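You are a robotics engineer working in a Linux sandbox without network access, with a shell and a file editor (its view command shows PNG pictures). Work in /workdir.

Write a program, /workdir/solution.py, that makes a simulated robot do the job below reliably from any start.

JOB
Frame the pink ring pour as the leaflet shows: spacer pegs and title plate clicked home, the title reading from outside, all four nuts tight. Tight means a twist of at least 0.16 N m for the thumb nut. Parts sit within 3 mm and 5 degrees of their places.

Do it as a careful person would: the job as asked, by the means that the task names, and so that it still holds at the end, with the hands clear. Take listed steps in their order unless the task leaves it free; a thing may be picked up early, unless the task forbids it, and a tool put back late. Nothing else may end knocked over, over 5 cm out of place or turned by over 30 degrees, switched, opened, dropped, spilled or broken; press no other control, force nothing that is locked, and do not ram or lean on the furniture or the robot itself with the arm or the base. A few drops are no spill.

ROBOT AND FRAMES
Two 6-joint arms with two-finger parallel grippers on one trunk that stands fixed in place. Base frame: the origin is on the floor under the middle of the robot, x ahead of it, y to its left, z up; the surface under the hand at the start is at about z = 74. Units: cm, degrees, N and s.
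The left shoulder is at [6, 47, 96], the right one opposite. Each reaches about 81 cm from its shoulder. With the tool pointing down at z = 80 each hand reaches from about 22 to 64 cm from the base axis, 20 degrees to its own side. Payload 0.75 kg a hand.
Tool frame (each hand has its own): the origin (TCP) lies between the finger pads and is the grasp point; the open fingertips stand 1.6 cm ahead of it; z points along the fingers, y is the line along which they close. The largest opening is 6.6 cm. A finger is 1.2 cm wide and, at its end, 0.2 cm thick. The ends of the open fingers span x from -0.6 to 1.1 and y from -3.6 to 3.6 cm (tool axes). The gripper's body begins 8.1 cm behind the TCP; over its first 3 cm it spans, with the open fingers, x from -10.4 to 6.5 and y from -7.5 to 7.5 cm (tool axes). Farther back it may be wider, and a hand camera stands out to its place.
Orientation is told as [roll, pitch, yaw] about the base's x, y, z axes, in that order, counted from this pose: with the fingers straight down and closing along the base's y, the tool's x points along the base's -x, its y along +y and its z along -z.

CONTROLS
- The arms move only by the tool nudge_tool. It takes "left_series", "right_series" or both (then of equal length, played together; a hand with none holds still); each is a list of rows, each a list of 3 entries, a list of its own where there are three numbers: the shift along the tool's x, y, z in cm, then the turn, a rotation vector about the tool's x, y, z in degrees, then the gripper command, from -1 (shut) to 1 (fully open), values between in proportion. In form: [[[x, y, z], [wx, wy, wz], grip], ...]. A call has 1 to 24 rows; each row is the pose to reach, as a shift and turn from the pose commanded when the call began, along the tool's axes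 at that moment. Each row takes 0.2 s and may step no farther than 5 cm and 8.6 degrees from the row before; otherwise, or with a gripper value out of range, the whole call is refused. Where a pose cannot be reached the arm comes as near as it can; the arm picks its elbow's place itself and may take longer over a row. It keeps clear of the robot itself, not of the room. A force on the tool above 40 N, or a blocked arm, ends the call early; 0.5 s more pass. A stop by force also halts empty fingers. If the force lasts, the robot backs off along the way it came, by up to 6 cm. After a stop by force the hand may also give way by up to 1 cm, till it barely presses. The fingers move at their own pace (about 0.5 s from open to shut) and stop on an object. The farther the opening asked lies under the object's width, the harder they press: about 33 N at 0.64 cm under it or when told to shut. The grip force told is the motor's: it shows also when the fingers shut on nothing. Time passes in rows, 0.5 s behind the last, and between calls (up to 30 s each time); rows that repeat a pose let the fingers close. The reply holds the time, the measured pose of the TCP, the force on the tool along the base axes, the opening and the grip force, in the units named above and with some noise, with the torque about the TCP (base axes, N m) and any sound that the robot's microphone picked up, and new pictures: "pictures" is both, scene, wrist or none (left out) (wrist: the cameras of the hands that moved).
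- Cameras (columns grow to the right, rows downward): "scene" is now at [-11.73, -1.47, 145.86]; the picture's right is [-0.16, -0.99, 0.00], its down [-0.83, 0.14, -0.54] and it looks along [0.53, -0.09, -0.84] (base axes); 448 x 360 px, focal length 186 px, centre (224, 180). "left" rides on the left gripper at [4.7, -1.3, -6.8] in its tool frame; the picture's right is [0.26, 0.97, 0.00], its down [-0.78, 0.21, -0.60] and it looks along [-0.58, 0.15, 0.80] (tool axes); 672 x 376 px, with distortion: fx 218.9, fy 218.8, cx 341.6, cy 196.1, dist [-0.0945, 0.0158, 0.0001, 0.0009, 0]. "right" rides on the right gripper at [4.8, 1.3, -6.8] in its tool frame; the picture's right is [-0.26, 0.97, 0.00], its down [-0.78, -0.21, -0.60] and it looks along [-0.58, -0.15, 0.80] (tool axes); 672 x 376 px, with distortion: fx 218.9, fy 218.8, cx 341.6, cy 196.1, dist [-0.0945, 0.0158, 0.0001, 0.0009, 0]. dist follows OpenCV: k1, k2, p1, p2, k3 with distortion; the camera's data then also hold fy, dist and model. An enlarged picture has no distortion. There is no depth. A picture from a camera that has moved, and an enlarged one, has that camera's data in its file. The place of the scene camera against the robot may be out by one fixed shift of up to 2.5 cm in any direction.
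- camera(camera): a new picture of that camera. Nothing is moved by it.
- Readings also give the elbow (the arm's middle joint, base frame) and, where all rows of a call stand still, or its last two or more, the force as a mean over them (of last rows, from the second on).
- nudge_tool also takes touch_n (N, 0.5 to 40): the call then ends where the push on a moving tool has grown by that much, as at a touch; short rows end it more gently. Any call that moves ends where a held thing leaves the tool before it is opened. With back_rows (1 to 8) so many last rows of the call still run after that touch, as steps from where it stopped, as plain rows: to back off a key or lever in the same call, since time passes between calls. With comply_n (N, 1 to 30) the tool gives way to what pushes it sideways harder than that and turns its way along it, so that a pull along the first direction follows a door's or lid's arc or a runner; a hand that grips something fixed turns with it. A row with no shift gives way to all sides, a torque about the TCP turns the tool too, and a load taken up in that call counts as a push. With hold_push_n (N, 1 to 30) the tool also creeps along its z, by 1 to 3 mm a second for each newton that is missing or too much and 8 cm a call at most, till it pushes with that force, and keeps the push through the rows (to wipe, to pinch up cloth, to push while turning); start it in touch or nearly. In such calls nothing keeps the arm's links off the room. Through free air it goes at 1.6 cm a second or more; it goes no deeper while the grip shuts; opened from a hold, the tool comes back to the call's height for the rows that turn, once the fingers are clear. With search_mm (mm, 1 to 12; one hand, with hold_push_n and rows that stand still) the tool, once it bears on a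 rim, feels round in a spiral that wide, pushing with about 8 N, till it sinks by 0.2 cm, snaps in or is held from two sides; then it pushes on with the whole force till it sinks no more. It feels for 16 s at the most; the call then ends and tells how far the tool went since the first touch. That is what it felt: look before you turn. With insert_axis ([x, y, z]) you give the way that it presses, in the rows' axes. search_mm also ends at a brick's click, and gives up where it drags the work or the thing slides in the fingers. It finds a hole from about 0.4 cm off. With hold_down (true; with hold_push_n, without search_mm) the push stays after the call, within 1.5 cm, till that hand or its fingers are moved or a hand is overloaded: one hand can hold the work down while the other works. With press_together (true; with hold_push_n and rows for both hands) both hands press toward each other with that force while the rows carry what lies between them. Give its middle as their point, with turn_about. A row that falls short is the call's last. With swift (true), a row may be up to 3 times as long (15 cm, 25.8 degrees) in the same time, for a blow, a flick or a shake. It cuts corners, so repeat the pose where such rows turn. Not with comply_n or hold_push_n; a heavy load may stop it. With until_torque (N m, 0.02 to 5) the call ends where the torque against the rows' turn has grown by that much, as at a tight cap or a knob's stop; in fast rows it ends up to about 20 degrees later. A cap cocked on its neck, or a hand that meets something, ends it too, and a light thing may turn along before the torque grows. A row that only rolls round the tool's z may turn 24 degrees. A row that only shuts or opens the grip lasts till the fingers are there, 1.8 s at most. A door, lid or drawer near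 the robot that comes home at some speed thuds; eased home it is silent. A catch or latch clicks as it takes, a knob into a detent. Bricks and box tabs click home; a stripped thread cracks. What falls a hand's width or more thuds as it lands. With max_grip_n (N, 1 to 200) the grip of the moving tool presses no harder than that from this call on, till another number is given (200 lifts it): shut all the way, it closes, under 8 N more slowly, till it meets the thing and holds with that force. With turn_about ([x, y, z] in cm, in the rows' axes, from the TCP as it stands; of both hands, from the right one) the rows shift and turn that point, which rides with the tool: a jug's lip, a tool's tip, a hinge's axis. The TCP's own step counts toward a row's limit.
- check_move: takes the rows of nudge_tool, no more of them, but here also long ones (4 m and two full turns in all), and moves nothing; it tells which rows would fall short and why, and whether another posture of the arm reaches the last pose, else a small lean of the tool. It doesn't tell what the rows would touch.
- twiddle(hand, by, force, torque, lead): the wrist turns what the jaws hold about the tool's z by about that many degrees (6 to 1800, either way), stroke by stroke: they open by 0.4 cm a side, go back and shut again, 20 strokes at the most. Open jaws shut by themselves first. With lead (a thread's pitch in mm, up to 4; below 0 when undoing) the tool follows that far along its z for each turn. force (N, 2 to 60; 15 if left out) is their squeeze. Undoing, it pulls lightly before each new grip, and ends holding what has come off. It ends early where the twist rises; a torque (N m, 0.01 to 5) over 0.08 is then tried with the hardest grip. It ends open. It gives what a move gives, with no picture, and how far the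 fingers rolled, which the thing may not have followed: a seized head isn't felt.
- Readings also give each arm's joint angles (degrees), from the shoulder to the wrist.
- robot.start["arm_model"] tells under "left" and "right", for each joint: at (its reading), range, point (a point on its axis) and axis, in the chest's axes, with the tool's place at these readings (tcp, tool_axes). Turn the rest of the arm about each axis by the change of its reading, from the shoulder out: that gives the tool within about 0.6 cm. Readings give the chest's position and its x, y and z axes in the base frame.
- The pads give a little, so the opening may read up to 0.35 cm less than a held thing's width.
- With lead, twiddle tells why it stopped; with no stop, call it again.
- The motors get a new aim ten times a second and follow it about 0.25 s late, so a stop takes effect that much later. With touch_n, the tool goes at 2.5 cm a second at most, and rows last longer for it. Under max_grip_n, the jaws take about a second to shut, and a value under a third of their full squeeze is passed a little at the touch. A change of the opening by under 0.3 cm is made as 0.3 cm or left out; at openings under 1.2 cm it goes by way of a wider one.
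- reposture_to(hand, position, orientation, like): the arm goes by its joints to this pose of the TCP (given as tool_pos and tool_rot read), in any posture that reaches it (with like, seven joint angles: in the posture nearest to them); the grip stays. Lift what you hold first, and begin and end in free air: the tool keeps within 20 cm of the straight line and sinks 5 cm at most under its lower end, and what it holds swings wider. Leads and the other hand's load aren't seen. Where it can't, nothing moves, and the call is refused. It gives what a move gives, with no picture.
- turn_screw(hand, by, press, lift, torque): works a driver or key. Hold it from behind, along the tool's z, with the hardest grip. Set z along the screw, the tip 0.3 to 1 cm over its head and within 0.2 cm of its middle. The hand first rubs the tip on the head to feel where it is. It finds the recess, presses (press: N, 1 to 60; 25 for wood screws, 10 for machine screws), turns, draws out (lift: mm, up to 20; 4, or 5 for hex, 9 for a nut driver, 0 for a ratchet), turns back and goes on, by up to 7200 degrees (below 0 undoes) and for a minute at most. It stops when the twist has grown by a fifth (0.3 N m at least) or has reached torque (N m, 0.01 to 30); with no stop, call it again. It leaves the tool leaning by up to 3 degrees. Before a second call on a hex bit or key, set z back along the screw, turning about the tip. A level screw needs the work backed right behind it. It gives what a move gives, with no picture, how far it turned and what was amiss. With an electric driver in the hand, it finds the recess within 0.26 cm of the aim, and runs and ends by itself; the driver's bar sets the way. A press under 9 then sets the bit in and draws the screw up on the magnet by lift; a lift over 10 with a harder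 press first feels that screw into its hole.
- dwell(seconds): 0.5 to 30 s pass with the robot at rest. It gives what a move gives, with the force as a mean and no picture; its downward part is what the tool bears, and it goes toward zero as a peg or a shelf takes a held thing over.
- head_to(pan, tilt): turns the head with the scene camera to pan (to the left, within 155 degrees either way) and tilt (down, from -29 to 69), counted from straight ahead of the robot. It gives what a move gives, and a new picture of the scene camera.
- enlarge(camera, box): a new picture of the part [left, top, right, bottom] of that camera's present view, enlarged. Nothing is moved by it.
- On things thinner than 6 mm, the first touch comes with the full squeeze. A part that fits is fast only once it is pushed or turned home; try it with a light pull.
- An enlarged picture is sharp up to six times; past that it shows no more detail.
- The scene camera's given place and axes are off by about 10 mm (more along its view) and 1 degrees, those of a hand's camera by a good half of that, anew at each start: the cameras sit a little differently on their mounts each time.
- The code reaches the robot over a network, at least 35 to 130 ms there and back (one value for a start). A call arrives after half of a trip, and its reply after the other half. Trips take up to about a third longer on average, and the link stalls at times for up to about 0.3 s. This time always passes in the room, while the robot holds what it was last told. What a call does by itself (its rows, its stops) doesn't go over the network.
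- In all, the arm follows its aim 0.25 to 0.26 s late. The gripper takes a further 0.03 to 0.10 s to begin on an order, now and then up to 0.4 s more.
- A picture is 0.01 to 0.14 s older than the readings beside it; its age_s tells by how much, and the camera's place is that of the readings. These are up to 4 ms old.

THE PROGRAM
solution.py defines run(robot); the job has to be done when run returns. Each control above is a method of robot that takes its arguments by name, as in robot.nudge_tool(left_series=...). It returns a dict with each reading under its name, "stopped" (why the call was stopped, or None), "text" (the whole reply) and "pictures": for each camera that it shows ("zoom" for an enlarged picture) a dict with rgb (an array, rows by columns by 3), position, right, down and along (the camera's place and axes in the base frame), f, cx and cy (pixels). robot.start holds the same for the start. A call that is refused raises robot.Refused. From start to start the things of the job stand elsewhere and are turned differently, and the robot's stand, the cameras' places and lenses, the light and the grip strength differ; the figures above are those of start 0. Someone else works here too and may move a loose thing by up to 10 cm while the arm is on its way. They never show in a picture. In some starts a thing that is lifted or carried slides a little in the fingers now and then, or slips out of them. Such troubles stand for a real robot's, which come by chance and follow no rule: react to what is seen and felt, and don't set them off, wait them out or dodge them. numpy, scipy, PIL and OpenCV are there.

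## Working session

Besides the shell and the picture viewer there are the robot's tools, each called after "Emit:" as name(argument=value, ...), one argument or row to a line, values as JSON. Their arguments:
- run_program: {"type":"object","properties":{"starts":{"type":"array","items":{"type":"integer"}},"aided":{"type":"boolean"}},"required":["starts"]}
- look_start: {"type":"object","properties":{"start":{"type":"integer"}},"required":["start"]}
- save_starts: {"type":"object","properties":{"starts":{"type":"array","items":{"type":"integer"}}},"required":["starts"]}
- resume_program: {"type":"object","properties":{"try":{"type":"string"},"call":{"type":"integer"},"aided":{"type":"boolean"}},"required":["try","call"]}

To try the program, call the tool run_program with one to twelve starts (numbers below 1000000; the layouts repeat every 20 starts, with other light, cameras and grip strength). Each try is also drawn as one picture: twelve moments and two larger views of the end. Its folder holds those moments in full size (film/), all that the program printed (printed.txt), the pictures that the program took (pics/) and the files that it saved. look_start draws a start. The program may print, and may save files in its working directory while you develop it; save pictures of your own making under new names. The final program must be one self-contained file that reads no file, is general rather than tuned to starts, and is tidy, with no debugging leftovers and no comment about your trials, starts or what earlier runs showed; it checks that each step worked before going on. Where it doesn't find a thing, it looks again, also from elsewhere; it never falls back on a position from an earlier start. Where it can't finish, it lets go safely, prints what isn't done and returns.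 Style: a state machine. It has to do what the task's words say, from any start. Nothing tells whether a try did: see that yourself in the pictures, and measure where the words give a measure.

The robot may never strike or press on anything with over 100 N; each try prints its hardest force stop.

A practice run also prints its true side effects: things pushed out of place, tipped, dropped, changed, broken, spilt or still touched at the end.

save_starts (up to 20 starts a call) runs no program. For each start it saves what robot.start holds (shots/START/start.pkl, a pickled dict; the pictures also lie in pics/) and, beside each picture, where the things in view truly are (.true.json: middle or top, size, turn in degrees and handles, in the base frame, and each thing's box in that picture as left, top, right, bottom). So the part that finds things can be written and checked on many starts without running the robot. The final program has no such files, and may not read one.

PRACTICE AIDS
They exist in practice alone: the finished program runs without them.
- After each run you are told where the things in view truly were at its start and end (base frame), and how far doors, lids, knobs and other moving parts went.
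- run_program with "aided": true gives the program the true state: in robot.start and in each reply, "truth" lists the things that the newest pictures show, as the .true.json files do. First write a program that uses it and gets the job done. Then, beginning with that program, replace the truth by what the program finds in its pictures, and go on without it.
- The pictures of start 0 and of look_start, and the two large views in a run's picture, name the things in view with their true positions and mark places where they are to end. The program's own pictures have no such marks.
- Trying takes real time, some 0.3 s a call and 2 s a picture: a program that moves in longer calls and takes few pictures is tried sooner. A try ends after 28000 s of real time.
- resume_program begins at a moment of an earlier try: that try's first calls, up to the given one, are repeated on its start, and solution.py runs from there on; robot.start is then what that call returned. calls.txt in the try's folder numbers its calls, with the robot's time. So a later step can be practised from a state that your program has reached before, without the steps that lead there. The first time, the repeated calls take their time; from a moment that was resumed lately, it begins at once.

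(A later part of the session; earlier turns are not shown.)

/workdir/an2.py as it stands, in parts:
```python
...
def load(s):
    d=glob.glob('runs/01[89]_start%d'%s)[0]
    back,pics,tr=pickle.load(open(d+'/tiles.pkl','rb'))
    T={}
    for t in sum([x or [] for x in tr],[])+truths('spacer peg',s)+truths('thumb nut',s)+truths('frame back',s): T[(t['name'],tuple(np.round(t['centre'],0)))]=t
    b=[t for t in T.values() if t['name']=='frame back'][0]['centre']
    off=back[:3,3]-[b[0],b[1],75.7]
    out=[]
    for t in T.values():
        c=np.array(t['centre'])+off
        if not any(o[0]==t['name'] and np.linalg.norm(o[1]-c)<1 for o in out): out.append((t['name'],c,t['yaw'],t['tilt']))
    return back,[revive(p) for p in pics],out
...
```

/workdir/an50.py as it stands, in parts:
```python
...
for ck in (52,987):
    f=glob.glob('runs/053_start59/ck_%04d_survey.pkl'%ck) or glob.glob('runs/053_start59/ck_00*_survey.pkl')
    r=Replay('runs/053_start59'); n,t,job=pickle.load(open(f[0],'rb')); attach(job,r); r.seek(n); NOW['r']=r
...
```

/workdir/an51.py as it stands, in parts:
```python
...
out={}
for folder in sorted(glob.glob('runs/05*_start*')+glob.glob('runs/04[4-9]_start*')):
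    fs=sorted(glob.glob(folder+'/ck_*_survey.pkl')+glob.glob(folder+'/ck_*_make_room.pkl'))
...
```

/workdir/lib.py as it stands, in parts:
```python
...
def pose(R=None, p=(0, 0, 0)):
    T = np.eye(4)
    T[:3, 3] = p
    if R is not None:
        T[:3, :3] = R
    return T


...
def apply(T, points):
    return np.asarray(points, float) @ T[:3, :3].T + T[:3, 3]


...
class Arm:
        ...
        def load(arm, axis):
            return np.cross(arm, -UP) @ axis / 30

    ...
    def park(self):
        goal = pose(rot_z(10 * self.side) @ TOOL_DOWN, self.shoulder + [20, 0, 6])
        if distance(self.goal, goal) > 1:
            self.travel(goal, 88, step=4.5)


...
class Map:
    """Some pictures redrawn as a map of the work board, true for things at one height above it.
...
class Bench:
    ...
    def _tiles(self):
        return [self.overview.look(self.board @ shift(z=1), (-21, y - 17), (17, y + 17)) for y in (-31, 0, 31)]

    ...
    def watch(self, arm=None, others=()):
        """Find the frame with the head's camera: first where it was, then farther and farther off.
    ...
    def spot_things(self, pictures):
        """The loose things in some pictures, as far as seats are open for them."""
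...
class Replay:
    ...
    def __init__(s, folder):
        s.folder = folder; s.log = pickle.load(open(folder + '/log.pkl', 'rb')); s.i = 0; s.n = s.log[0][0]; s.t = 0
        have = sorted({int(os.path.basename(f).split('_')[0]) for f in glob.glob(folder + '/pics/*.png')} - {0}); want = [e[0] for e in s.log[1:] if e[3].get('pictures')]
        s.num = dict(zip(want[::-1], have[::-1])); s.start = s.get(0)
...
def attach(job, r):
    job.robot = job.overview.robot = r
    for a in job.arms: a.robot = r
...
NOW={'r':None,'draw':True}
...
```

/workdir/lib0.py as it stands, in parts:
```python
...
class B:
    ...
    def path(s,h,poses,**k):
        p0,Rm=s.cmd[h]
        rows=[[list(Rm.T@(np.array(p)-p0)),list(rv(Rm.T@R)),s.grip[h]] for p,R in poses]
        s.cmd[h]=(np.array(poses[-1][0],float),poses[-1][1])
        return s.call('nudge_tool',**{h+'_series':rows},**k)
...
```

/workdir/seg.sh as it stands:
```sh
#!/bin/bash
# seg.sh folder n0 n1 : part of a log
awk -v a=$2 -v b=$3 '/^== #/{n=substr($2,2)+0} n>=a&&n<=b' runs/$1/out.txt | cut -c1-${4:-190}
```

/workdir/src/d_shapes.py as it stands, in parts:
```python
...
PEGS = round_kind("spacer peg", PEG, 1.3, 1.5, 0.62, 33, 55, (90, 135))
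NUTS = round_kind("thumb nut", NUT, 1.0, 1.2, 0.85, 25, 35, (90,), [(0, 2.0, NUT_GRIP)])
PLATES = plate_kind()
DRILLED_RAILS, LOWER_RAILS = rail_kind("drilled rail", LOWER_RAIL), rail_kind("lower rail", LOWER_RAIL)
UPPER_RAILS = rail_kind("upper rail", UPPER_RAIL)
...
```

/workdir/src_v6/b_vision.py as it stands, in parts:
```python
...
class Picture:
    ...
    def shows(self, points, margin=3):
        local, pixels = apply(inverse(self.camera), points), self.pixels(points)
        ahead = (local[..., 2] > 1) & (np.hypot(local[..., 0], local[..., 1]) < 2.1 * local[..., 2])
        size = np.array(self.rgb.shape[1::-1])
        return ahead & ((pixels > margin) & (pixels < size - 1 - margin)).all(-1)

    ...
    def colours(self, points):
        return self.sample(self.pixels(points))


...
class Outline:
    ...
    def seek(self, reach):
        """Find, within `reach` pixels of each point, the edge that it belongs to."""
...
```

View /workdir/v/a.png

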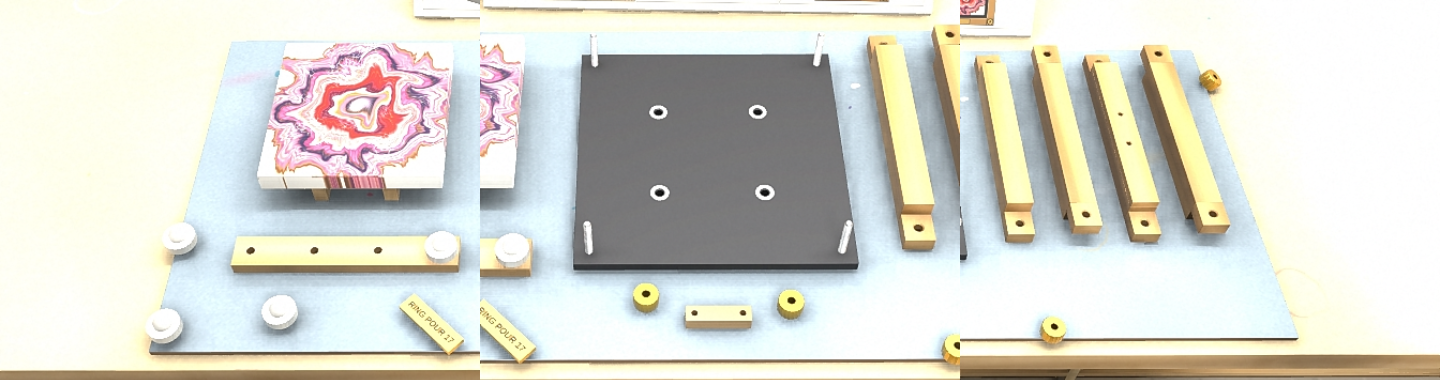

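View /workdir/v/b.png

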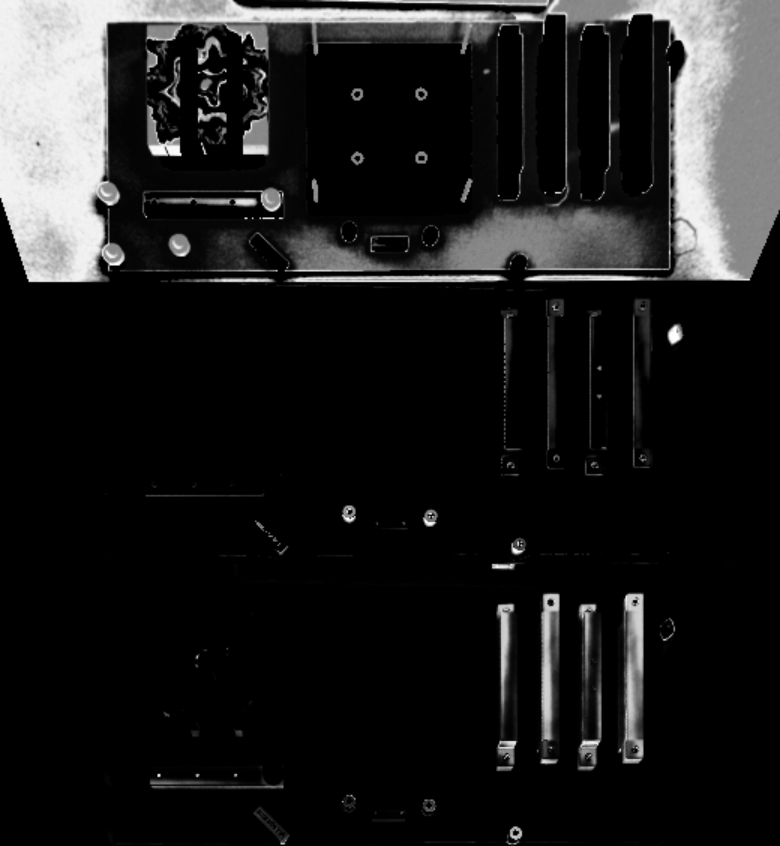

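```bash
cd /workdir && cat > an61.py <<'E'
from an12 import *
import io,contextlib,sys,re
out={}
for folder in sorted(glob.glob('runs/05*_start*')+glob.glob('runs/04[4-9]_start*'),reverse=True):
    s=int(folder.split('start')[1])
    fs=sorted(glob.glob(folder+'/ck_00*_survey.pkl'))
    if s in out or not fs or not os.path.exists(folder+'/log.pkl'): continue
    try:
        r=Replay(folder); n,t,job=pickle.load(open(fs[0],'rb')); attach(job,r); r.seek(n); NOW['r']=r
        b=job.bench
        with contextlib.redirect_stdout(io.StringIO()):
            for a in job.arms: a.park()
            b.watch(); pics=b._tiles()
    except BaseException as e: print(folder,repr(e)[:60]); continue
    out[s]=(folder,pics,b)
    P=apply(b.board,np.array([(x,y,0) for x in np.arange(-16,12,1.) for y in np.arange(-36,36,1.)]))
    c=np.vstack([p.colours(P)[p.shows(P)] for p in pics]); c=c[(c[:,2]>c[:,0]*1.05)&(c[:,1]>100)]
    P=apply(b.board,np.array([(x,y,-.6) for x in np.arange(-12,12,1.) for y in (-43,-42,42,43)]))
    t=np.vstack([p.colours(P)[p.shows(P)] for p in pics])
    print(s,folder,np.median(c,0).round(),np.median(t,0).round())
pickle.dump(out,open('tiles.pkl','wb'))
E
time python3 an61.py; ls shots | head -30; ls shots/0 shots/0/pics; cat src/b_vision.py | sed -n 1,110p
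```

```text
95 runs/055_start95 [107. 118. 126.] [170. 154. 123.]
85 runs/055_start85 [127. 134. 140.] [208. 182. 144.]
81 runs/055_start81 [108. 120. 132.] [177. 163. 135.]
79 runs/055_start79 [105. 112. 119.] [169. 148. 117.]
77 runs/055_start77 [206. 224. 234.] [255. 255. 243.]
74 runs/055_start74 [122. 139. 154.] [204. 192. 162.]
73 runs/055_start73 [103. 117. 123.] [166. 155. 121.]
70 runs/055_start70 [ 99. 109. 116.] [152. 137. 108.]
69 runs/055_start69 [124. 130. 133.] [197. 171. 133.]
68 runs/055_start68 [ 98. 125. 144.] [159. 169. 146.]
67 runs/055_start67 [122. 132. 137.] [194. 173. 133.]
63 runs/055_start63 [105. 121. 134.] [163. 153. 128.]
98 runs/053_start98 [116. 127. 136.] [195. 178. 143.]
75 runs/053_start75 [nan nan nan] [202. 163. 120.]
66 runs/053_start66 [107. 115. 120.] [168. 150. 117.]
64 runs/053_start64 [119. 131. 137.] [192. 173. 138.]
62 runs/053_start62 [121. 128. 132.] [186. 162. 128.]
61 runs/053_start61 [121. 128. 129.] [193. 171. 131.]
60 runs/053_start60 [111. 118. 116.] [168. 146. 106.]
59 runs/053_start59 [171. 182. 183.] [255. 252. 193.]
56 runs/053_start56 [108. 118. 122.] [169. 152. 118.]
52 runs/053_start52 [108. 114. 119.] [174. 151. 118.]
51 runs/053_start51 [nan nan nan] [169. 146. 107.]
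47 runs/053_start47 [119. 137. 155.] [189. 178. 154.]
78 runs/048_start78 [107. 118. 125.] [178. 161. 128.]
65 runs/048_start65 [114. 117. 120.] [175. 149. 115.]
57 runs/048_start57 [133. 147. 163.] [215. 197. 167.]
54 runs/048_start54 [105. 110. 111.] [168. 144. 107.]
53 runs/048_start53 [116. 125. 131.] [191. 168. 133.]
50 runs/048_start50 [115. 122. 127.] [186. 162. 126.]
49 runs/048_start49 [nan nan nan] [196. 162. 120.]
48 runs/048_start48 [108. 118. 121.] [170. 153. 119.]
46 runs/048_start46 [118. 123. 125.] [182. 155. 117.]
44 runs/048_start44 [115. 132. 148.] [188. 177. 150.]
41 runs/048_start41 [120. 126. 133.] [203. 176. 141.]
40 runs/048_start40 [nan nan nan] [210. 169. 123.]
7 runs/047_start7 [103. 126. 141.] [163. 163. 138.]
2 runs/047_start2 [112. 122. 127.] [168. 149. 118.]
0 runs/047_start0 [ 97. 109. 118.] [147. 136. 108.]
0
1
10
11
12
13
14
15
16
17
18
19
2
3
4
5
6
7
8
9
shots/0:
pics
start.pkl

shots/0/pics:
000_left.json
000_left.png
000_left.true.json
000_right.json
000_right.png
000_right.true.json
000_scene.json
000_scene.png
000_scene.true.json
# ---------------------------------------------------------------------------- pictures and outline fitting

DARK, LIGHT, WARM, BLUISH = (-0.6, -0.6, -0.6), (0.6, 0.6, 0.6), (0.7, 0, -0.7), (0, 0, 1)


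class Picture:
    """A picture with its lens model, the camera's pose, and the solids that hide part of the view."""

    def __init__(self, data):
        self.rgb = data["rgb"]
        self.smooth = cv2.GaussianBlur(self.rgb.astype(np.float32), (0, 0), 0.7)
        self.focal = np.array([data["f"], data.get("fy", data["f"])])
        self.centre = np.array([data["cx"], data["cy"]]) - 0.5
        self.lens = data.get("dist", np.zeros(5))
        U, _, V = np.linalg.svd(np.stack([data["right"], data["down"], data["along"]], 1))
        self.told = pose(U @ V, data["position"])
        self.camera = self.told
        self.blockers = []

    def _distort(self, x):
        k1, k2, p1, p2 = self.lens[:4]
        a, b = x[..., :1], x[..., 1:]
        r2 = np.minimum(a * a + b * b, 4.5)
        skew = np.concatenate([2 * p1 * a * b + p2 * (r2 + 2 * a * a), p1 * (r2 + 2 * b * b) + 2 * p2 * a * b], -1)
        return (x * (1 + k1 * r2 + k2 * r2 * r2) + skew) * self.focal + self.centre

    def pixels(self, points):
        local = apply(inverse(self.camera), points)
        return self._distort(local[..., :2] / np.maximum(local[..., 2:], 0.1))

    def rays(self, pixels):
        pixels = np.asarray(pixels, float)
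        x = (pixels - self.centre) / self.focal
        for _ in range(12):
            x = x + (pixels - self._distort(x)) / self.focal
        return unit(np.concatenate([x, np.ones_like(x[..., :1])], -1)) @ self.camera[:3, :3].T

    def on_level(self, pixels, z):
        """Where the rays through these pixels meet the height z."""
        rays, eye = self.rays(pixels), self.camera[:3, 3]
        return eye + rays * (z - eye[2]) / rays[..., 2:]

    def shows(self, points, margin=3):
        local, pixels = apply(inverse(self.camera), points), self.pixels(points)
        ahead = (local[..., 2] > 1) & (np.hypot(local[..., 0], local[..., 1]) < 2.1 * local[..., 2])
        size = np.array(self.rgb.shape[1::-1])
        return ahead & ((pixels > margin) & (pixels < size - 1 - margin)).all(-1)

    def unblocked(self, points, others=(), margin=0.08):
        free = self.shows(points)
        for solids, T in list(self.blockers) + list(others):
            local, eye = apply(inverse(T), points), apply(inverse(T), self.camera[:3, 3])
            for solid in solids:
                free &= ~solid.hides(local, eye, margin)
        return free

    def sample(self, pixels, image=None):
        grid = pixels.astype(np.float32).reshape(-1, pixels.shape[-2], 2)
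        image = self.smooth if image is None else image
        values = cv2.remap(image, grid[..., 0], grid[..., 1], cv2.INTER_LINEAR, borderMode=cv2.BORDER_REPLICATE)
        return values.reshape(*pixels.shape[:-1], -1)

    def colours(self, points):
        return self.sample(self.pixels(points))


def outside(excess):
    """The signed distance to a solid, from how far a point lies beyond each pair of its faces."""
    return np.linalg.norm(np.maximum(excess, 0), axis=-1) + np.minimum(excess.max(-1), 0)


def least_gap(points, solids, limit=3.0):
    """For each set of points (last but one axis), its distance to the nearest of some posed shapes."""
    least = np.full(points.shape[:-2], limit)
    cloud = points.reshape(-1, 3)
    middle = (cloud.min(0) + cloud.max(0)) / 2
    radius = np.linalg.norm(cloud - middle, axis=1).max()
    for shape, T in solids:
        close = [solid for solid in shape if solid.gap(apply(inverse(T), middle)) < radius + limit]
        local = apply(inverse(T), points) if close else None
        for solid in close:
            least = np.minimum(least, solid.gap(local).min(-1))
    return least


class Box:
    """A block. `edges` gives rows of point, direction and whether the point is on the silhouette."""

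    def __init__(self, low, high, tone=None, step=0.5, creases=True):
        self.low, self.high = np.array(low, float), np.array(high, float)
        self.middle, self.tone, self.step, self.creases = (self.low + self.high) / 2, tone, step, creases

    def edges(self, eye):
        rows = [np.zeros((0, 7))]
        faces = [((lo, e < lo), (hi, e > hi)) for lo, hi, e in zip(self.low, self.high, eye)]
        for a in range(3):
            b, c = (a + 1) % 3, (a + 2) % 3
            length = self.high[a] - self.low[a]
            n = max(2, int(length / self.step + 0.3))
            for at_b, seen_b in faces[b]:
                for at_c, seen_c in faces[c]:
                    if seen_b != seen_c or (seen_b and self.creases):
                        row = np.zeros((n, 7))
                        row[:, a] = self.low[a] + (np.arange(n) + 0.5) / n * length
                        row[:, [b, c, 3 + a, 6]] = at_b, at_c, 1, seen_b != seen_c
                        rows.append(row)
        return np.concatenate(rows)

    def hides(self, points, eye, margin=-0.02):
        way = eye - points
numpy/_core/fromnumeric.py:3860: RuntimeWarning: Mean of empty slice.
  return _methods._mean(a, axis=axis, dtype=dtype,
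numpy/_core/_methods.py:136: RuntimeWarning: invalid value encountered in divide
  ret = um.true_divide(

real	0m5.896s
user	0m5.074s
sys	0m0.806s
```

```bash
cd /workdir && cat > an62.py <<'E'
from an12 import *
import io,contextlib,sys,re,json
out=pickle.load(open('tiles.pkl','rb'))
def val(m,p,k=2):
    i=np.unravel_index(np.hypot(*(m.points[...,:2]-p[:2]).transpose(2,0,1)).argmin(),m.red.shape); s=np.s_[max(i[0]-k,0):i[0]+k+1,i[1]-k:i[1]+k+1]
    return '%5.2f %5.2f %5.2f'%(np.median(m.red[s]),np.median(m.blue[s]),np.median(m.light[s]))
for s,(folder,pics,b) in list(out.items())[:22]:
    things=b.spot_things(pics)
    m=Map(pics,b.board,1.0,[]); m2=Map(pics,b.board,2.8,[])
    row=[]
    for kinds,mm in (((LOWER_RAILS,),m2),((UPPER_RAILS,),m2),((PLATES,),m),((NUTS,),m),((PEGS,),m)):
        t=[t for t in things if t.kind in kinds]
        row.append(val(mm,t[0].pose[:3,3]) if t else ' '*17)
    row.append(val(m,apply(b.board,(0,44,0))))
    print('%3d'%s,' | '.join(row),[sum(t.kind is k for t in things) for k in (PEGS,NUTS,PLATES)],sum('rail' in t.kind.name for t in things))
E
time python3 an62.py; grep -n "Map(\|\.like(\|\.brass(" src/*.py; cat src/d_shapes.py | sed -n 1,161p
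```

```text
 95  0.31 -0.48  0.13 |  0.32 -0.49  0.09 |  0.25 -0.59  0.14 |  0.31 -0.86  0.11 |  0.10 -0.09  0.13 |  0.19 -0.29  0.24 [4, 4, 3] 4
 85  0.30 -0.46  0.14 |  0.31 -0.47  0.11 |  0.24 -0.58  0.16 |  0.28 -0.86  0.26 |  0.09 -0.08  0.25 |  0.19 -0.26  0.23 [4, 4, 3] 4
 81  0.31 -0.47  0.17 |  0.32 -0.47  0.11 |  0.25 -0.55  0.20 |  0.29 -0.85  0.30 |  0.10 -0.10  0.11 |  0.19 -0.29  0.23 [4, 4, 3] 4
 79  0.32 -0.49  0.13 |  0.33 -0.49  0.10 |  0.25 -0.58  0.28 |  0.33 -0.93 -0.34 |  0.10 -0.10  0.19 |  0.19 -0.30  0.25 [4, 4, 3] 4
 77                   |  0.27 -0.40  0.12 |  0.27 -0.48  0.10 |  0.35 -0.98 -0.43 |  0.08 -0.05  0.12 |  0.08 -0.11  0.13 [8, 1, 3] 2
 74  0.31 -0.44  0.21 |  0.31 -0.45  0.19 |  0.30 -0.74  0.17 |  0.36 -0.96 -0.11 |  0.10 -0.09  0.20 |  0.19 -0.27  0.33 [4, 4, 1] 4
 73  0.31 -0.48  0.13 |  0.33 -0.48  0.04 |  0.25 -0.55  0.15 |  0.31 -0.86 -0.07 |  0.10 -0.09  0.17 |  0.20 -0.29  0.26 [4, 4, 3] 4
 70  0.31 -0.49  0.12 |  0.33 -0.48  0.03 |  0.25 -0.58  0.18 |  0.31 -0.87  0.31 |  0.10 -0.09  0.18 |  0.20 -0.29  0.23 [4, 4, 3] 4
 69  0.30 -0.45  0.18 |  0.31 -0.46  0.13 |  0.27 -0.63 -0.01 |  0.27 -0.84  0.33 |  0.09 -0.08  0.21 |  0.18 -0.26  0.22 [4, 4, 3] 4
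 68  0.32 -0.48  0.14 |  0.32 -0.48  0.11 |  0.25 -0.58  0.15 |  0.31 -0.87  0.25 |  0.10 -0.09  0.15 |  0.20 -0.28  0.26 [4, 4, 3] 4
 67  0.31 -0.48  0.15 |  0.32 -0.47  0.07 |  0.24 -0.58  0.27 |  0.30 -0.89  0.24 |  0.10 -0.10  0.23 |  0.19 -0.29  0.22 [4, 4, 3] 4
 63  0.32 -0.47  0.16 |  0.32 -0.47  0.11 |  0.26 -0.61  0.02 |  0.31 -0.86  0.20 |  0.11 -0.09  0.19 |  0.20 -0.29  0.25 [4, 4, 3] 4
 98  0.31 -0.47  0.16 |  0.32 -0.48  0.11 |  0.25 -0.61  0.02 |  0.31 -0.88  0.14 |  0.10 -0.09  0.14 |  0.19 -0.28  0.25 [4, 4, 3] 4
 75  0.31 -0.48  0.12 |  0.31 -0.49  0.09 |  0.23 -0.59  0.21 |  0.30 -0.89 -0.03 |  0.09 -0.08  0.20 |  0.18 -0.27  0.28 [4, 4, 3] 4
 66  0.31 -0.48  0.14 |  0.33 -0.48  0.05 |  0.25 -0.57  0.11 |  0.31 -0.91  0.12 |  0.10 -0.10  0.12 |  0.19 -0.28  0.23 [4, 4, 3] 4
 64  0.31 -0.47  0.16 |  0.32 -0.48  0.03 |  0.24 -0.56  0.17 |  0.30 -0.84  0.17 |  0.10 -0.09  0.25 |  0.19 -0.27  0.27 [4, 4, 3] 4
 62  0.31 -0.47  0.14 |  0.31 -0.48  0.04 |  0.26 -0.64 -0.04 |  0.29 -0.85  0.24 |  0.10 -0.09  0.31 |  0.19 -0.27  0.27 [4, 4, 3] 4
 61  0.29 -0.45  0.15 |  0.31 -0.47  0.08 |  0.22 -0.55  0.20 |  0.26 -0.82  0.23 |  0.09 -0.09  0.05 |  0.18 -0.26  0.25 [4, 4, 3] 4
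 60  0.31 -0.49  0.13 |  0.33 -0.49  0.07 |  0.24 -0.57  0.26 |  0.33 -0.99 -0.55 |  0.10 -0.10  0.18 |  0.19 -0.30  0.24 [4, 4, 3] 3
 59  0.27 -0.47  0.14 |  0.27 -0.47  0.11 |  0.20 -0.53  0.17 |  0.27 -0.85  0.18 |  0.08 -0.08  0.18 |  0.27 -0.28  0.21 [4, 4, 1] 4
 56  0.31 -0.48  0.14 |  0.32 -0.48  0.08 |  0.25 -0.58  0.19 |  0.30 -0.88  0.13 |  0.10 -0.09  0.16 |  0.20 -0.28  0.27 [4, 4, 3] 4
 52  0.31 -0.48  0.13 |  0.32 -0.49  0.09 |  0.24 -0.57  0.22 |  0.33 -0.93 -0.33 |  0.10 -0.09  0.15 |  0.20 -0.29  0.26 [4, 4, 3] 4
src/f_finding.py:67:        brass = self.brass()
src/f_finding.py:72:        white = self.like(0.1, -0.1, 0.075) * (self.light > -0.4)
src/f_finding.py:80:    chart = Map(pictures, board, 4.2, others)
src/f_finding.py:93:    chart, rails = Map(pictures, board, RAIL_HEIGHT, others), []
src/f_finding.py:94:    for T in chart.patches(chart.like(0.32, -0.48, 0.11), 19, 2.2, 0.45, 0.2, 1.4):
src/g_bench.py:150:        for thing in Map(pictures, self.board, 1.0, hiding).small_things(self.back, self.open_seats(NUT_SEATS)):
src/g_bench.py:159:        found = Map(pictures, self.board, BACK_HEIGHT + RAIL_HEIGHT + 1, ()).small_things(self.back)
# ---------------------------------------------------------------------------- the kit
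# Origins: the frame back's top face, a peg's disc top, a nut's top, the plate's face, a rail's and the picture's foot.

BACK_HEIGHT, STUD_TOP, STUD_AT, GROMMET_AT, RAIL_HEIGHT = 1.1, 3.8, 9.8, 4.25, 2.8
ON_ITS_SIDE = 64  # the tilt beyond which a part has fallen over
CORNERS = np.array([(-1, -1), (-1, 1), (1, 1), (1, -1)])
SLAB = [Box((-11, -11, -0.88), (11, 11, 0), DARK, 0.4)]
STUDS = ([Cone(corner * STUD_AT, (0, 3.5), 0.285, BLUISH, 8, (False, False)) for corner in CORNERS]
         + [Cone(corner * STUD_AT, STUD_TOP, 0.2, None, 8) for corner in CORNERS])
GROMMETS = ([Cone(corner * GROMMET_AT, 0, 0.76, LIGHT, 16) for corner in CORNERS]
            + [Cone(corner * GROMMET_AT, 0, 0.37, DARK, 12) for corner in CORNERS])
BACK = SLAB + STUDS + GROMMETS
PEG = [Cone((0, 0), (-0.8, 0), 1.3, LIGHT, 40), Cone((0, 0), (0, 0.4), 0.7, None, 12, (True, False), 0),
       Cone((0, 0), (0.4, 1.1), (0.7, 0.2), None, 14, (False, True), 0.2),
       Cone((0, 0), (-1.33, -0.8), 0.3, None, 10, (False, True), 0.15),
       Cone((0, 0), (-1.5, -1.33), (0.2, 0.3), None, 10, (True, False), 0)]
NUT = [Cone((0, 0), (-1.2, -0.1), 0.99, WARM, 32, (True, False), 0.15), Cone((0, 0), 0, 0.935, None, 32),
       Cone((0, 0), 0, 0.333, DARK, 16)]
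PLATE = [Box((-0.79, -2.9, -0.49), (0.79, 2.9, 0), WARM, 0.2)] + [
    Cone((0, side * 1.8), (-1.05, -0.49), 0.19, None, 6) for side in (-1, 1)]
TITLE = np.array([[mark == "#" for mark in row] for row in (
    "########...##..###...##...#######.......#######....######...###....##..########.......###....######.",
    "##.....##..##..####..##..##.....#.......##....##.###....###.###....##..##....##......#.##........##.",
    "########...##..#..##.##..##...####......########.##......##.###....##..########........##.......##..",
    "##...###...##..#...####..##.....##......##.......###....###.###....##..##..###.........##......##...",
    "##.....##..##..#....###...########......##.........#######...#######...##....##......######...##....",
)], np.float32)
PAINTING = [Box((-7.6, -7.6, 0), (7.6, 7.6, 1.8), None, 0.4)]


def rail_shape(low, high):
    """A rail whose half laps lie between these heights."""
    laps = [Box((start, -1.2, low), (end, 1.2, high), WARM, 0.25) for start, end in ((-11, -8.56), (8.56, 11))]
    holes = [Cone((side * STUD_AT, 0), high, 0.44, DARK, 12) for side in (-1, 1)]
    return [Box((-8.56, -1.2, 0), (8.56, 1.2, RAIL_HEIGHT), WARM, 0.4)] + laps + holes


LOWER_RAIL, UPPER_RAIL = rail_shape(0, 1.37), rail_shape(1.43, RAIL_HEIGHT)
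PLATE_HOLES = [Cone((side * 1.8, 0), RAIL_HEIGHT, 0.3, DARK, 12) for side in (-1, 1)]


# The work board, about the middle of the frame's place on it: its top, the racks for the small parts, the bars
# that carry the picture, the table, and the room that the leaflet behind it takes up.
BOARD = [Box((-18.5, -38, -0.6), (15, 38, 0), None, 1.0, False)]
RACKS = [Box((-11.5, 14.3, 0), (-8.9, 32.7, 0.9), WARM), Box((-16.2, -2.6, 0), (-14.8, 2.6, 0.7), WARM)]
BARS = [Box((-4.2, y - 0.6, 0), (10, y + 0.6, 2.4), WARM) for y in (20.5, 26.5)]
TABLE = [Box((-20, -90, -5), (60, 90, -0.6))]
LEAFLET = [Box((17 + 0.7 * z, -45, z), (60, 45, z + 3)) for z in range(0, 24, 3)]


class Kind:
    """A sort of part: its looks, how it may lie, and how the fingers may hold it.

    `half` is half its length and width, `rest` the height of its origin when it stands on level ground, `turns`
    are the turns that leave it unchanged, and `tilts` the ways it may lean. Each hold is a cost, the width between
    the fingers and a tool pose in the part's axes; the fingers open `spare` wider than that. `mounting` are the
    holds by which it can be put on the frame. `lying` and `held` are the freedoms of its fits.

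    Where a fit is poorer than `doubtful`, the poses in `fallen` are tried too. A fallen part is taken by a hold in
    `rolling`. `righting` lists sets of poses to let it go in: in the first it settles upright, the others lead there.
    """

    def __init__(self, name, shape, half, rest, turns, tilts, holds, spare, lying, held, mounting=None):
        self.name, self.shape, self.rest, self.spare = name, shape, rest, spare
        self.holds, self.mounting, self.lying, self.held = holds, mounting or holds, lying, held
        self.size, self.small = 2 * max(half) + 2.2, max(half) < 4
        xs, ys = (np.linspace(-h, h, 3 + int(h)) for h in half)
        self.footprint = np.array([(x, y, 0.3 - rest) for x in xs for y in ys])
        self.turns = [flat(0, 0, 0, angle) for angle in turns]
        self.tilts = [np.eye(4)] + list(tilts)
        self.doubtful, self.fallen, self.rolling, self.righting = 0, [], [], []


def tipped(angle, step=30):
    return [pose(lean(azimuth, angle)) for azimuth in range(0, 360, step)]


def round_kind(name, shape, radius, rest, depth, tilt, toppling, fallen, mounting=None):
    holds = [((angle / 16) ** 2, 2 * radius, holding((0, 0, abs(angle) / 200 - depth), 0, angle))
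             for angle in range(-32, 33, 8)]
    kind = Kind(name, shape, (radius, radius), rest, range(0, 360, 15), tipped(tilt), holds, 1.1,
                (1, 1, 1, 15, 15, 0.1), (0.3, 0.3, 0.3, 5, 5, 0.1), mounting)
    kind.doubtful = 0.8
    kind.fallen = [shift(z=radius - rest) @ T @ shift(*-shape[0].middle) for angle in fallen for T in tipped(angle)]
    kind.rolling = [(0, 2 * radius, holding(shape[0].middle, 0, side * angle) @ shift(z=0.3))
                    for side in (-1, 1) for angle in range(45, 136, 10)]
    kind.righting = [[shift(z=0.45) @ T for T in tipped(toppling, 60)], [shift(z=0.3) @ T for T in kind.fallen[-12::3]]]
    return kind


def rail_kind(name, shape):
    holds = [(abs(tilt) / 10 + (abs(x) / 4.5) ** 2, 2.4, holding((x, 0, 1.75), 0, tilt))
             for x in (-6, -4.5, -2.5, 0, 2.5, 4.5, 6) for tilt in (-25, -12, 0, 12, 25)]
    kind = Kind(name, shape, (11, 1.2), 0, (0, 180), [], holds, 0.8,
                (1, 1, 0.03, 0.2, 0.2, 5), (0.3, 0.1, 0.15, 0.4, 1, 1))
    kind.doubtful = 0.88
    kind.fallen = [pose(rot_y(pitch), z * UP) for z, pitch in ((BACK_HEIGHT, 0), (1.5, -8), (1.5, 8))]
    return kind


def plate_kind():
    def hold(spin, tilt):
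        """The fingertips stay above the plate's underside, so that they can push it home."""
        return holding((0, 0, 0.5 * np.sin(np.radians(abs(tilt))) - 0.47), spin, tilt)

    def rolled(angle, z=0.0):
        return [pose(rot_y(side * angle), z * UP) for side in (-1, 1)]

    holds = [((tilt / 16) ** 2, 1.58, hold(spin, tilt)) for spin in (-90, 90) for tilt in range(-32, 33, 8)]
    holds += [(1.5 + (tilt / 20) ** 2, 5.8, hold(spin, tilt)) for spin in (0, 180) for tilt in range(-48, 49, 8)]
    kind = Kind("title plate", PLATE, (0.8, 2.9), 1.1, (0,), rolled(30) + rolled(55), holds, 0.8,
                (1, 1, 1, 15, 15, 10), (0.3, 0.3, 0.3, 5, 5, 3))
    kind.doubtful, kind.fallen = 0.55, rolled(180, -1.1)[:1] + rolled(90, -0.3)
    kind.rolling = [(0, 5.8, holding((0, 0, -0.5), spin, side * angle))
                    for spin in (0, 180) for side in (-1, 1) for angle in range(55, 176, 10)]
    kind.righting = [rolled(43), rolled(96, -0.15), rolled(180, -0.95)[:1]]
    return kind


NUT_GRIP = pose(TOOL_DOWN, (0, 0, 0.75))
PEGS = round_kind("spacer peg", PEG, 1.3, 1.5, 0.62, 33, 55, (90, 135))
NUTS = round_kind("thumb nut", NUT, 1.0, 1.2, 0.85, 25, 35, (90,), [(0, 2.0, NUT_GRIP)])
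PLATES = plate_kind()
DRILLED_RAILS, LOWER_RAILS = rail_kind("drilled rail", LOWER_RAIL), rail_kind("lower rail", LOWER_RAIL)
UPPER_RAILS = rail_kind("upper rail", UPPER_RAIL)
PAINTINGS = Kind("picture", PAINTING, (7.6, 7.6), 0, (0,), [], [], WIDEST, (1, 1, 0.3, 2, 2, 3), (1, 1, 0.5, 4, 2, 3))


class Thing:
    """A loose part. `remembered` marks one that a hand has seen, and that the head may not see."""

    def __init__(self, kind, T, remembered=False):
        self.kind, self.pose, self.remembered = kind, T, remembered

    def solid(self):
        return self.kind.shape, self.pose

    def has_fallen(self):
        return bool(self.kind.rolling) and tilt_of(self.pose) > ON_ITS_SIDE


class Seat:
    """A place on the frame back for a part of some kind."""

    def __init__(self, kind, x, y, z, yaw=0):
        self.kind, self.pose = kind, flat(x, y, z, yaw)

    def outward(self, way):
        return way * unit(self.pose[:3, 3] * [1, 1, 0])


PEG_SEATS = [Seat(PEGS, *corner * GROMMET_AT, 0.8) for corner in CORNERS[::-1]]
PAINTING_SEAT = Seat(PAINTINGS, 0, 0, 0.8)
LOWER_SEATS = [Seat(DRILLED_RAILS, -STUD_AT, 0, 0, 90), Seat(LOWER_RAILS, STUD_AT, 0, 0, 90)]
UPPER_SEATS = [Seat(UPPER_RAILS, 0, side * STUD_AT, 0) for side in (-1, 1)]
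NUT_SEATS = [Seat(NUTS, *corner * STUD_AT, RAIL_HEIGHT + 1.2) for corner in CORNERS]
PLATE_SEAT = Seat(PLATES, -STUD_AT, 0, RAIL_HEIGHT + 0.5)
STEPS = [PEG_SEATS, [PAINTING_SEAT], LOWER_SEATS, UPPER_SEATS, NUT_SEATS, [PLATE_SEAT]]  # in the leaflet's order
SEATS = [seat for step in STEPS for seat in step]


real	0m42.470s
user	0m41.853s
sys	0m0.605s
```

```bash
cd /workdir && ./seg.sh 055_start74 270 370 | cut -c1-260; ./seg.sh 055_start74 1005 1100 | cut -c1-260; ls runs/055_start74/f_0[23]* runs/055_start74/f_10*
```

```text
== #278 446s verify
  watch #280 True [46.97  4.02 75.68 -1.13  0.  ] 0.0s
  locate #280 [47.03  3.94 75.75 -0.87  0.21] d [ 0.06 -0.08  0.06  0.2  -0.07  0.26]
  measured #280 drilled rail [ 0.09  0.01 -0.03 -0.16  0.71] fast False
== #280 446s choose
  plan 1.5s back [ 45.44   1.2   75.68 -90.6    0.  ] seat 6 stay False
== #280 446s make_room
  watch #282 True [46.96  4.02 75.68 -1.16  0.  ] 0.0s
  survey 2.0s upper rail [ 48.6 -29.2  -0.7]; upper rail [ 48.8 -17.9  -0.6]; lower rail [ 48.9 -12.3  -0.6]; thumb nut [ 29.  -16.8  -0.8]; thumb nut [ 52.7 -34.9  -0.8]; thumb nut [ 35.8 -
  best_spot 4.6s title plate 2.33 [ 31.    15.46  75.68 179.23   0.  ]
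  examine title plate #288 q 0.05 [ 34.23   2.86  74.1  168.79  51.96] (was [ 33.03   2.73  75.68 165.9    0.  ]) 3.0s
make_room: the title plate is not where it was seen
== #288 465s recover
== #291 472s survey
  watch #293 True [46.96  4.02 75.68 -1.17  0.  ] 0.1s
  survey 2.0s upper rail [ 48.7 -29.2  -0.7]; upper rail [ 48.8 -17.9  -0.6]; lower rail [ 48.9 -12.3  -0.6]; thumb nut [ 52.7 -34.9  -0.8]; thumb nut [ 29.  -16.8  -0.8]; thumb nut [ 35.5 -
== #296 476s choose
  plan 1.5s back [ 45.44   1.19  75.68 -90.6    0.  ] seat 6 stay False
== #296 476s make_room
  watch #297 True [46.96  4.02 75.68 -1.16  0.  ] 0.1s
  survey 2.0s upper rail [ 48.6 -29.2  -0.7]; upper rail [ 48.8 -17.9  -0.6]; lower rail [ 48.9 -12.3  -0.6]; thumb nut [ 30.6 -13.   -0.8]; thumb nut [ 52.9 -35.1  -0.8]; thumb nut [ 29.  -
  best_spot 4.4s title plate 2.30 [30.96 12.46 75.68 -0.77  0.  ]
  examine title plate #303 q 0.03 [33.16  0.69 74.94 45.68 64.21] (was [32.98 -0.67 75.68 10.34  0.  ]) 3.2s
make_room: the title plate is not where it was seen
== #303 492s recover
== #306 500s survey
  watch #308 True [46.96  4.02 75.68 -1.17  0.  ] 0.1s
  survey 1.8s upper rail [ 48.6 -29.2  -0.7]; upper rail [ 48.8 -17.9  -0.6]; lower rail [ 48.9 -12.3  -0.6]; thumb nut [ 52.7 -34.9  -0.8]; thumb nut [ 29.  -16.8  -0.8]; thumb nut [ 30.4 -
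== #311 504s choose
  plan 1.3s back [ 45.45   1.19  75.68 -90.6    0.  ] seat 6 stay False
== #311 504s make_room
  watch #312 True [46.96  4.02 75.68 -1.16  0.  ] 0.0s
  survey 1.6s upper rail [ 48.7 -29.2  -0.7]; upper rail [ 48.8 -17.9  -0.6]; lower rail [ 48.9 -12.3  -0.6]; thumb nut [ 52.7 -34.9  -0.8]; thumb nut [ 28.8 -16.8  -0.8]; thumb nut [ 35.5 -
  best_spot 3.9s title plate 6.13 [ 30.96  12.46  75.68 179.23   0.  ]
  examine title plate #318 q 0.97 [ 33.37   2.54  75.45 171.53  53.31] (was [ 33.03   2.73  75.68 165.89   0.  ]) 0.2s
== #318 518s choose
  plan 1.2s back [ 45.45   1.19  75.68 -90.6    0.  ] seat 6 stay False
== #318 518s make_room
  watch #320 True [46.96  4.02 75.68 -1.17  0.  ] 0.0s
  survey 1.4s title plate [ 33.4   2.5 171.5]; upper rail [ 48.7 -29.2  -0.7]; upper rail [ 48.8 -17.9  -0.6]; lower rail [ 48.9 -12.3  -0.6]; thumb nut [ 35.7 -32.7  -0.8]; thumb nut [ 52.7
== #323 524s turn_frame
  grip 0.1s left [-9.8   2.5   1.75] n 34/34
  watch #326 True [46.93  4.02 75.68 -1.21  0.  ] 0.0s
  locate #326 [47.04  3.99 75.63 -0.78  0.46] d [ 0.11 -0.03 -0.05 -0.28 -0.37  0.43]
  grasp left #332 tip [37.24  6.7  77.34] miss [-0.02  0.06 -0.09] rot [ 0.46 -0.34  0.28] F [-1.2  1.8  2.4] w 2.37
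  watch #335 True [47.35  4.09 75.68 -2.08  0.  ] 0.0s
    lead #335 True want [48.09  4.69 75.68 -1.17  0.  ] w 2.37 F [-7.4  4.9  1.2]
  watch #337 True [ 49.5    5.2   75.68 -11.43   0.  ] 0.3s
    lead #337 True want [ 48.66   5.02  75.68 -12.83   0.  ] w 2.37 F [ 4.3 -7.9 -3.8]
  watch #339 True [ 49.57   5.52  75.68 -26.64   0.  ] 0.0s
    lead #339 True want [ 48.66   5.02  75.68 -28.38   0.  ] w 2.37 F [ 6.7 -6.1 -3.3]
  watch #341 True [ 48.98   5.51  75.68 -40.33   0.  ] 0.2s
    lead #341 True want [ 48.66   5.02  75.68 -43.94   0.  ] w 2.39 F [-3.9  2.7 -0.9]
  watch #343 True [ 48.76   5.37  75.68 -57.44   0.  ] 0.1s
    lead #343 True want [ 48.66   5.02  75.68 -59.49   0.  ] w 2.44 F [-7.1  4.7  2.5]
  watch #345 True [ 48.8    5.14  75.68 -74.31   0.  ] 0.0s
    lead #345 True want [ 48.66   5.02  75.68 -75.05   0.  ] w 2.46 F [-8.7  4.9  1.6]
  watch #347 True [ 48.66   5.07  75.68 -90.35   0.  ] 0.0s
    lead #347 True want [ 48.66   5.02  75.68 -90.6    0.  ] w 2.47 F [-2.6  1.8  2. ]
  watch #349 True [ 48.2    4.55  75.68 -91.67   0.  ] 0.0s
    lead #349 True want [ 47.05   3.11  75.68 -90.6    0.  ] w 2.43 F [10.6 -1.2  0.2]
  watch #351 True [ 44.67   0.91  75.68 -94.54   0.  ] 0.1s
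    lead #351 True want [ 45.45   1.19  75.68 -90.6    0.  ] w 2.37 F [-3.4  6.8 -0.9]
  watch #353 True [ 44.61   0.85  75.68 -94.11   0.  ] 0.0s
    lead #353 True want [ 45.45   1.19  75.68 -90.6    0.  ] w 2.37 F [10.5 -5.6 -2.1]
  watch #355 True [ 44.63   0.77  75.68 -92.73   0.  ] 0.0s
    lead #355 True want [ 45.45   1.19  75.68 -90.6    0.  ] w 2.37 F [ 3.1 -1.5 -3.3]
  watch #359 True [ 44.6    0.83  75.68 -92.56   0.  ] 0.0s
== #359 563s choose
== #359 563s stand_up
  examine title plate #363 q 0.94 [ 32.86   2.98  75.59 178.17  65.04] (was [ 33.37   2.54  75.45 171.53  53.31]) 1.2s
== #363 576s choose
== #363 576s stand_up
stand_up: no hand reaches the fallen title plate
== #363 576s recover
== #366 590s survey
  watch #368 True [ 44.61   0.84  75.68 -92.48   0.  ] 0.0s
  survey 1.4s upper rail [ 48.6 -29.2  -0.7]; upper rail [ 48.8 -17.9  -0.6]; lower rail [ 48.9 -12.3  -0.6]; thumb nut [ 29.  -16.8  -0.8]; thumb nut [ 52.7 -34.9  -0.8]; thumb nut [ 35.5 -
== #1014 1640s verify
  watch #1017 True [ 45.69   1.57  75.68 -76.14   0.  ] 0.1s
  locate #1017 [ 45.68   1.44  75.82 -75.97   0.19] d [ 0.13 -0.04  0.13  0.17 -0.09  0.16]
  examine thumb nut #1018 q 0.95 [ 38.6  -10.38  79.67 -76.64   1.96] (was [ 38.53 -10.44  79.8  -75.97   0.19]) 0.3s
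  measured #1018 thumb nut [-0.04  0.08 -0.13 -0.67  2.01] fast True
== #1018 1643s choose
  plan 0.8s back [ 45.69   1.57  75.68 -76.14   0.  ] seat 13 stay True
== #1018 1643s take
== #1018 1643s relay
  best_spot 0.2s title plate inf None
  examine title plate #1021 q 0.91 [33.42  3.26 75.43 70.56 91.07] (was [ 33.25   3.53  75.68 177.01   0.  ]) 2.2s
relay: no title plate can be brought to its seat
== #1021 1647s recover
== #1022 1650s survey
  watch #1024 True [ 45.69   1.56  75.68 -76.14   0.  ] 0.1s
  survey 0.8s title plate [33.4  3.3 70.6]
== #1027 1655s choose
== #1027 1655s stand_up
stand_up: no hand reaches the fallen title plate
== #1027 1655s recover
== #1028 1672s survey
  watch #1029 True [ 45.69   1.55  75.68 -76.12   0.  ] 0.1s
  survey 0.9s title plate [33.4  3.1 10.3]
== #1032 1672s choose
  plan 0.9s back [ 48.66   5.04  75.68 -75.6    0.  ] seat 13 stay False
== #1032 1672s make_room
  watch #1033 True [ 45.7    1.55  75.68 -76.13   0.  ] 0.1s
  survey 0.8s title plate [33.4  3.1 10.3]
== #1036 1672s turn_frame
  grip 0.2s left [-9.8  -2.5   1.75] n 7/7
  watch #1039 True [ 45.69   1.52  75.68 -76.17   0.  ] 0.1s
  locate #1039 [ 45.79   1.61  75.72 -76.1    0.18] d [-0.06  0.12  0.03 -0.17 -0.06  0.07]
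  grasp left #1045 tip [41.04 10.54 77.34] miss [0.03 0.01 0.05] rot [0.47 0.08 0.16] F [-3.2  1.5  3.3] w 2.37
  watch #1048 True [ 45.79   1.69  75.68 -76.85   0.  ] 0.1s
    lead #1048 True want [ 46.54   2.54  75.68 -75.98   0.  ] w 2.37 F [  4.7 -10.5  -4. ]
  watch #1050 True [ 46.97   3.59  75.68 -78.34   0.  ] 0.1s
    lead #1050 True want [ 48.23   4.54  75.68 -75.67   0.  ] w 2.37 F [  3.3 -10.4  -3.9]
  watch #1052 True [ 49.17   6.06  75.68 -76.24   0.  ] 0.1s
    lead #1052 True want [ 48.66   5.04  75.68 -75.6    0.  ] w 2.37 F [-0.5 -3.  -4.3]
  watch #1054 True [ 49.16   6.07  75.68 -76.16   0.  ] 0.1s
    lead #1054 True want [ 48.66   5.04  75.68 -75.6    0.  ] w 2.38 F [-7.5  7.6  0.6]
  watch #1056 True [ 49.21   5.76  75.68 -74.69   0.  ] 0.1s
    lead #1056 True want [ 48.66   5.04  75.68 -75.6    0.  ] w 2.39 F [-6.  10.2  2.5]
  watch #1060 True [ 49.2    5.8   75.68 -74.8    0.  ] 0.1s
== #1060 1702s choose
  plan 0.8s back [ 49.2    5.8   75.68 -74.8    0.  ] seat 13 stay True
== #1060 1702s take
  examine title plate #1063 q 0.89 [ 34.19   3.16  74.39 -43.02  83.96] (was [33.43  3.14 75.68 10.32  0.  ]) 1.6s
== #1063 1708s choose
== #1063 1708s stand_up
stand_up: no hand reaches the fallen title plate
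== #1063 1708s recover
== #1066 1728s survey
  watch #1068 True [ 49.22   5.82  75.68 -74.73   0.  ] 0.1s
  survey 0.8s title plate [35.4  0.7 54.8]
== #1071 1732s choose
  plan 0.8s back [ 49.22   5.82  75.68 -74.73   0.  ] seat 13 stay True
== #1071 1732s take
  examine title plate #1074 q 0.01 [34.72  1.21 75.56 64.51 55.46] (was [35.4   0.72 75.68 54.77  0.  ]) 2.8s
take: the title plate is not where it was seen
== #1074 1740s recover
== #1077 1747s survey
  watch #1079 True [ 49.22   5.82  75.68 -74.73   0.  ] 0.1s
  survey 0.8s title plate [ 33.9   6.7 165.9]
== #1082 1751s choose
  plan 0.8s back [ 49.22   5.82  75.68 -74.73   0.  ] seat 13 stay True
== #1082 1751s take
  examine title plate #1085 q 0.02 [ 31.99   3.57  74.75 -12.15  12.53] (was [ 33.88   6.74  75.68 165.88   0.  ]) 2.7s
take: the title plate is not where it was seen
== #1085 1758s recover
== #1088 1765s survey
  watch #1090 True [ 49.22   5.82  75.68 -74.73   0.  ] 0.1s
  survey 0.8s title plate [33.6  3.3 10.3]
== #1093 1770s choose
  plan 0.8s back [ 49.22   5.82  75.68 -74.73   0.  ] seat 13 stay True
== #1093 1770s take
  examine title plate #1096 q 0.90 [ 34.22   3.09  74.16 -52.02  84.6 ] (was [33.64  3.34 75.68 10.32  0.  ]) 1.4s
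== #1096 1778s choose
== #1096 1778s stand_up
stand_up: no hand reaches the fallen title plate
== #1096 1778s recover
== #1099 1797s survey
  watch #1101 True [ 49.22   5.82  75.68 -74.73   0.  ] 0.1s
  survey 0.8s title plate [33.6  3.3 10.3]
runs/055_start74/f_0203_held0.jpg
runs/055_start74/f_0203_held1.jpg
runs/055_start74/f_0227_ex0.jpg
runs/055_start74/f_0230_ex0.jpg
runs/055_start74/f_0247_ex0.jpg
runs/055_start74/f_0256_held0.jpg
runs/055_start74/f_0256_held1.jpg
runs/055_start74/f_0270_tip0.jpg
runs/055_start74/f_0270_tip1.jpg
runs/055_start74/f_0288_ex0.jpg
runs/055_start74/f_0303_ex0.jpg
runs/055_start74/f_0318_ex0.jpg
runs/055_start74/f_0363_ex0.jpg
runs/055_start74/f_0373_ex0.jpg
runs/055_start74/f_0383_held0.jpg
runs/055_start74/f_0383_held1.jpg
runs/055_start74/f_1018_ex0.jpg
runs/055_start74/f_1021_ex0.jpg
runs/055_start74/f_1063_ex0.jpg
runs/055_start74/f_1074_ex0.jpg
runs/055_start74/f_1085_ex0.jpg
runs/055_start74/f_1096_ex0.jpg
```

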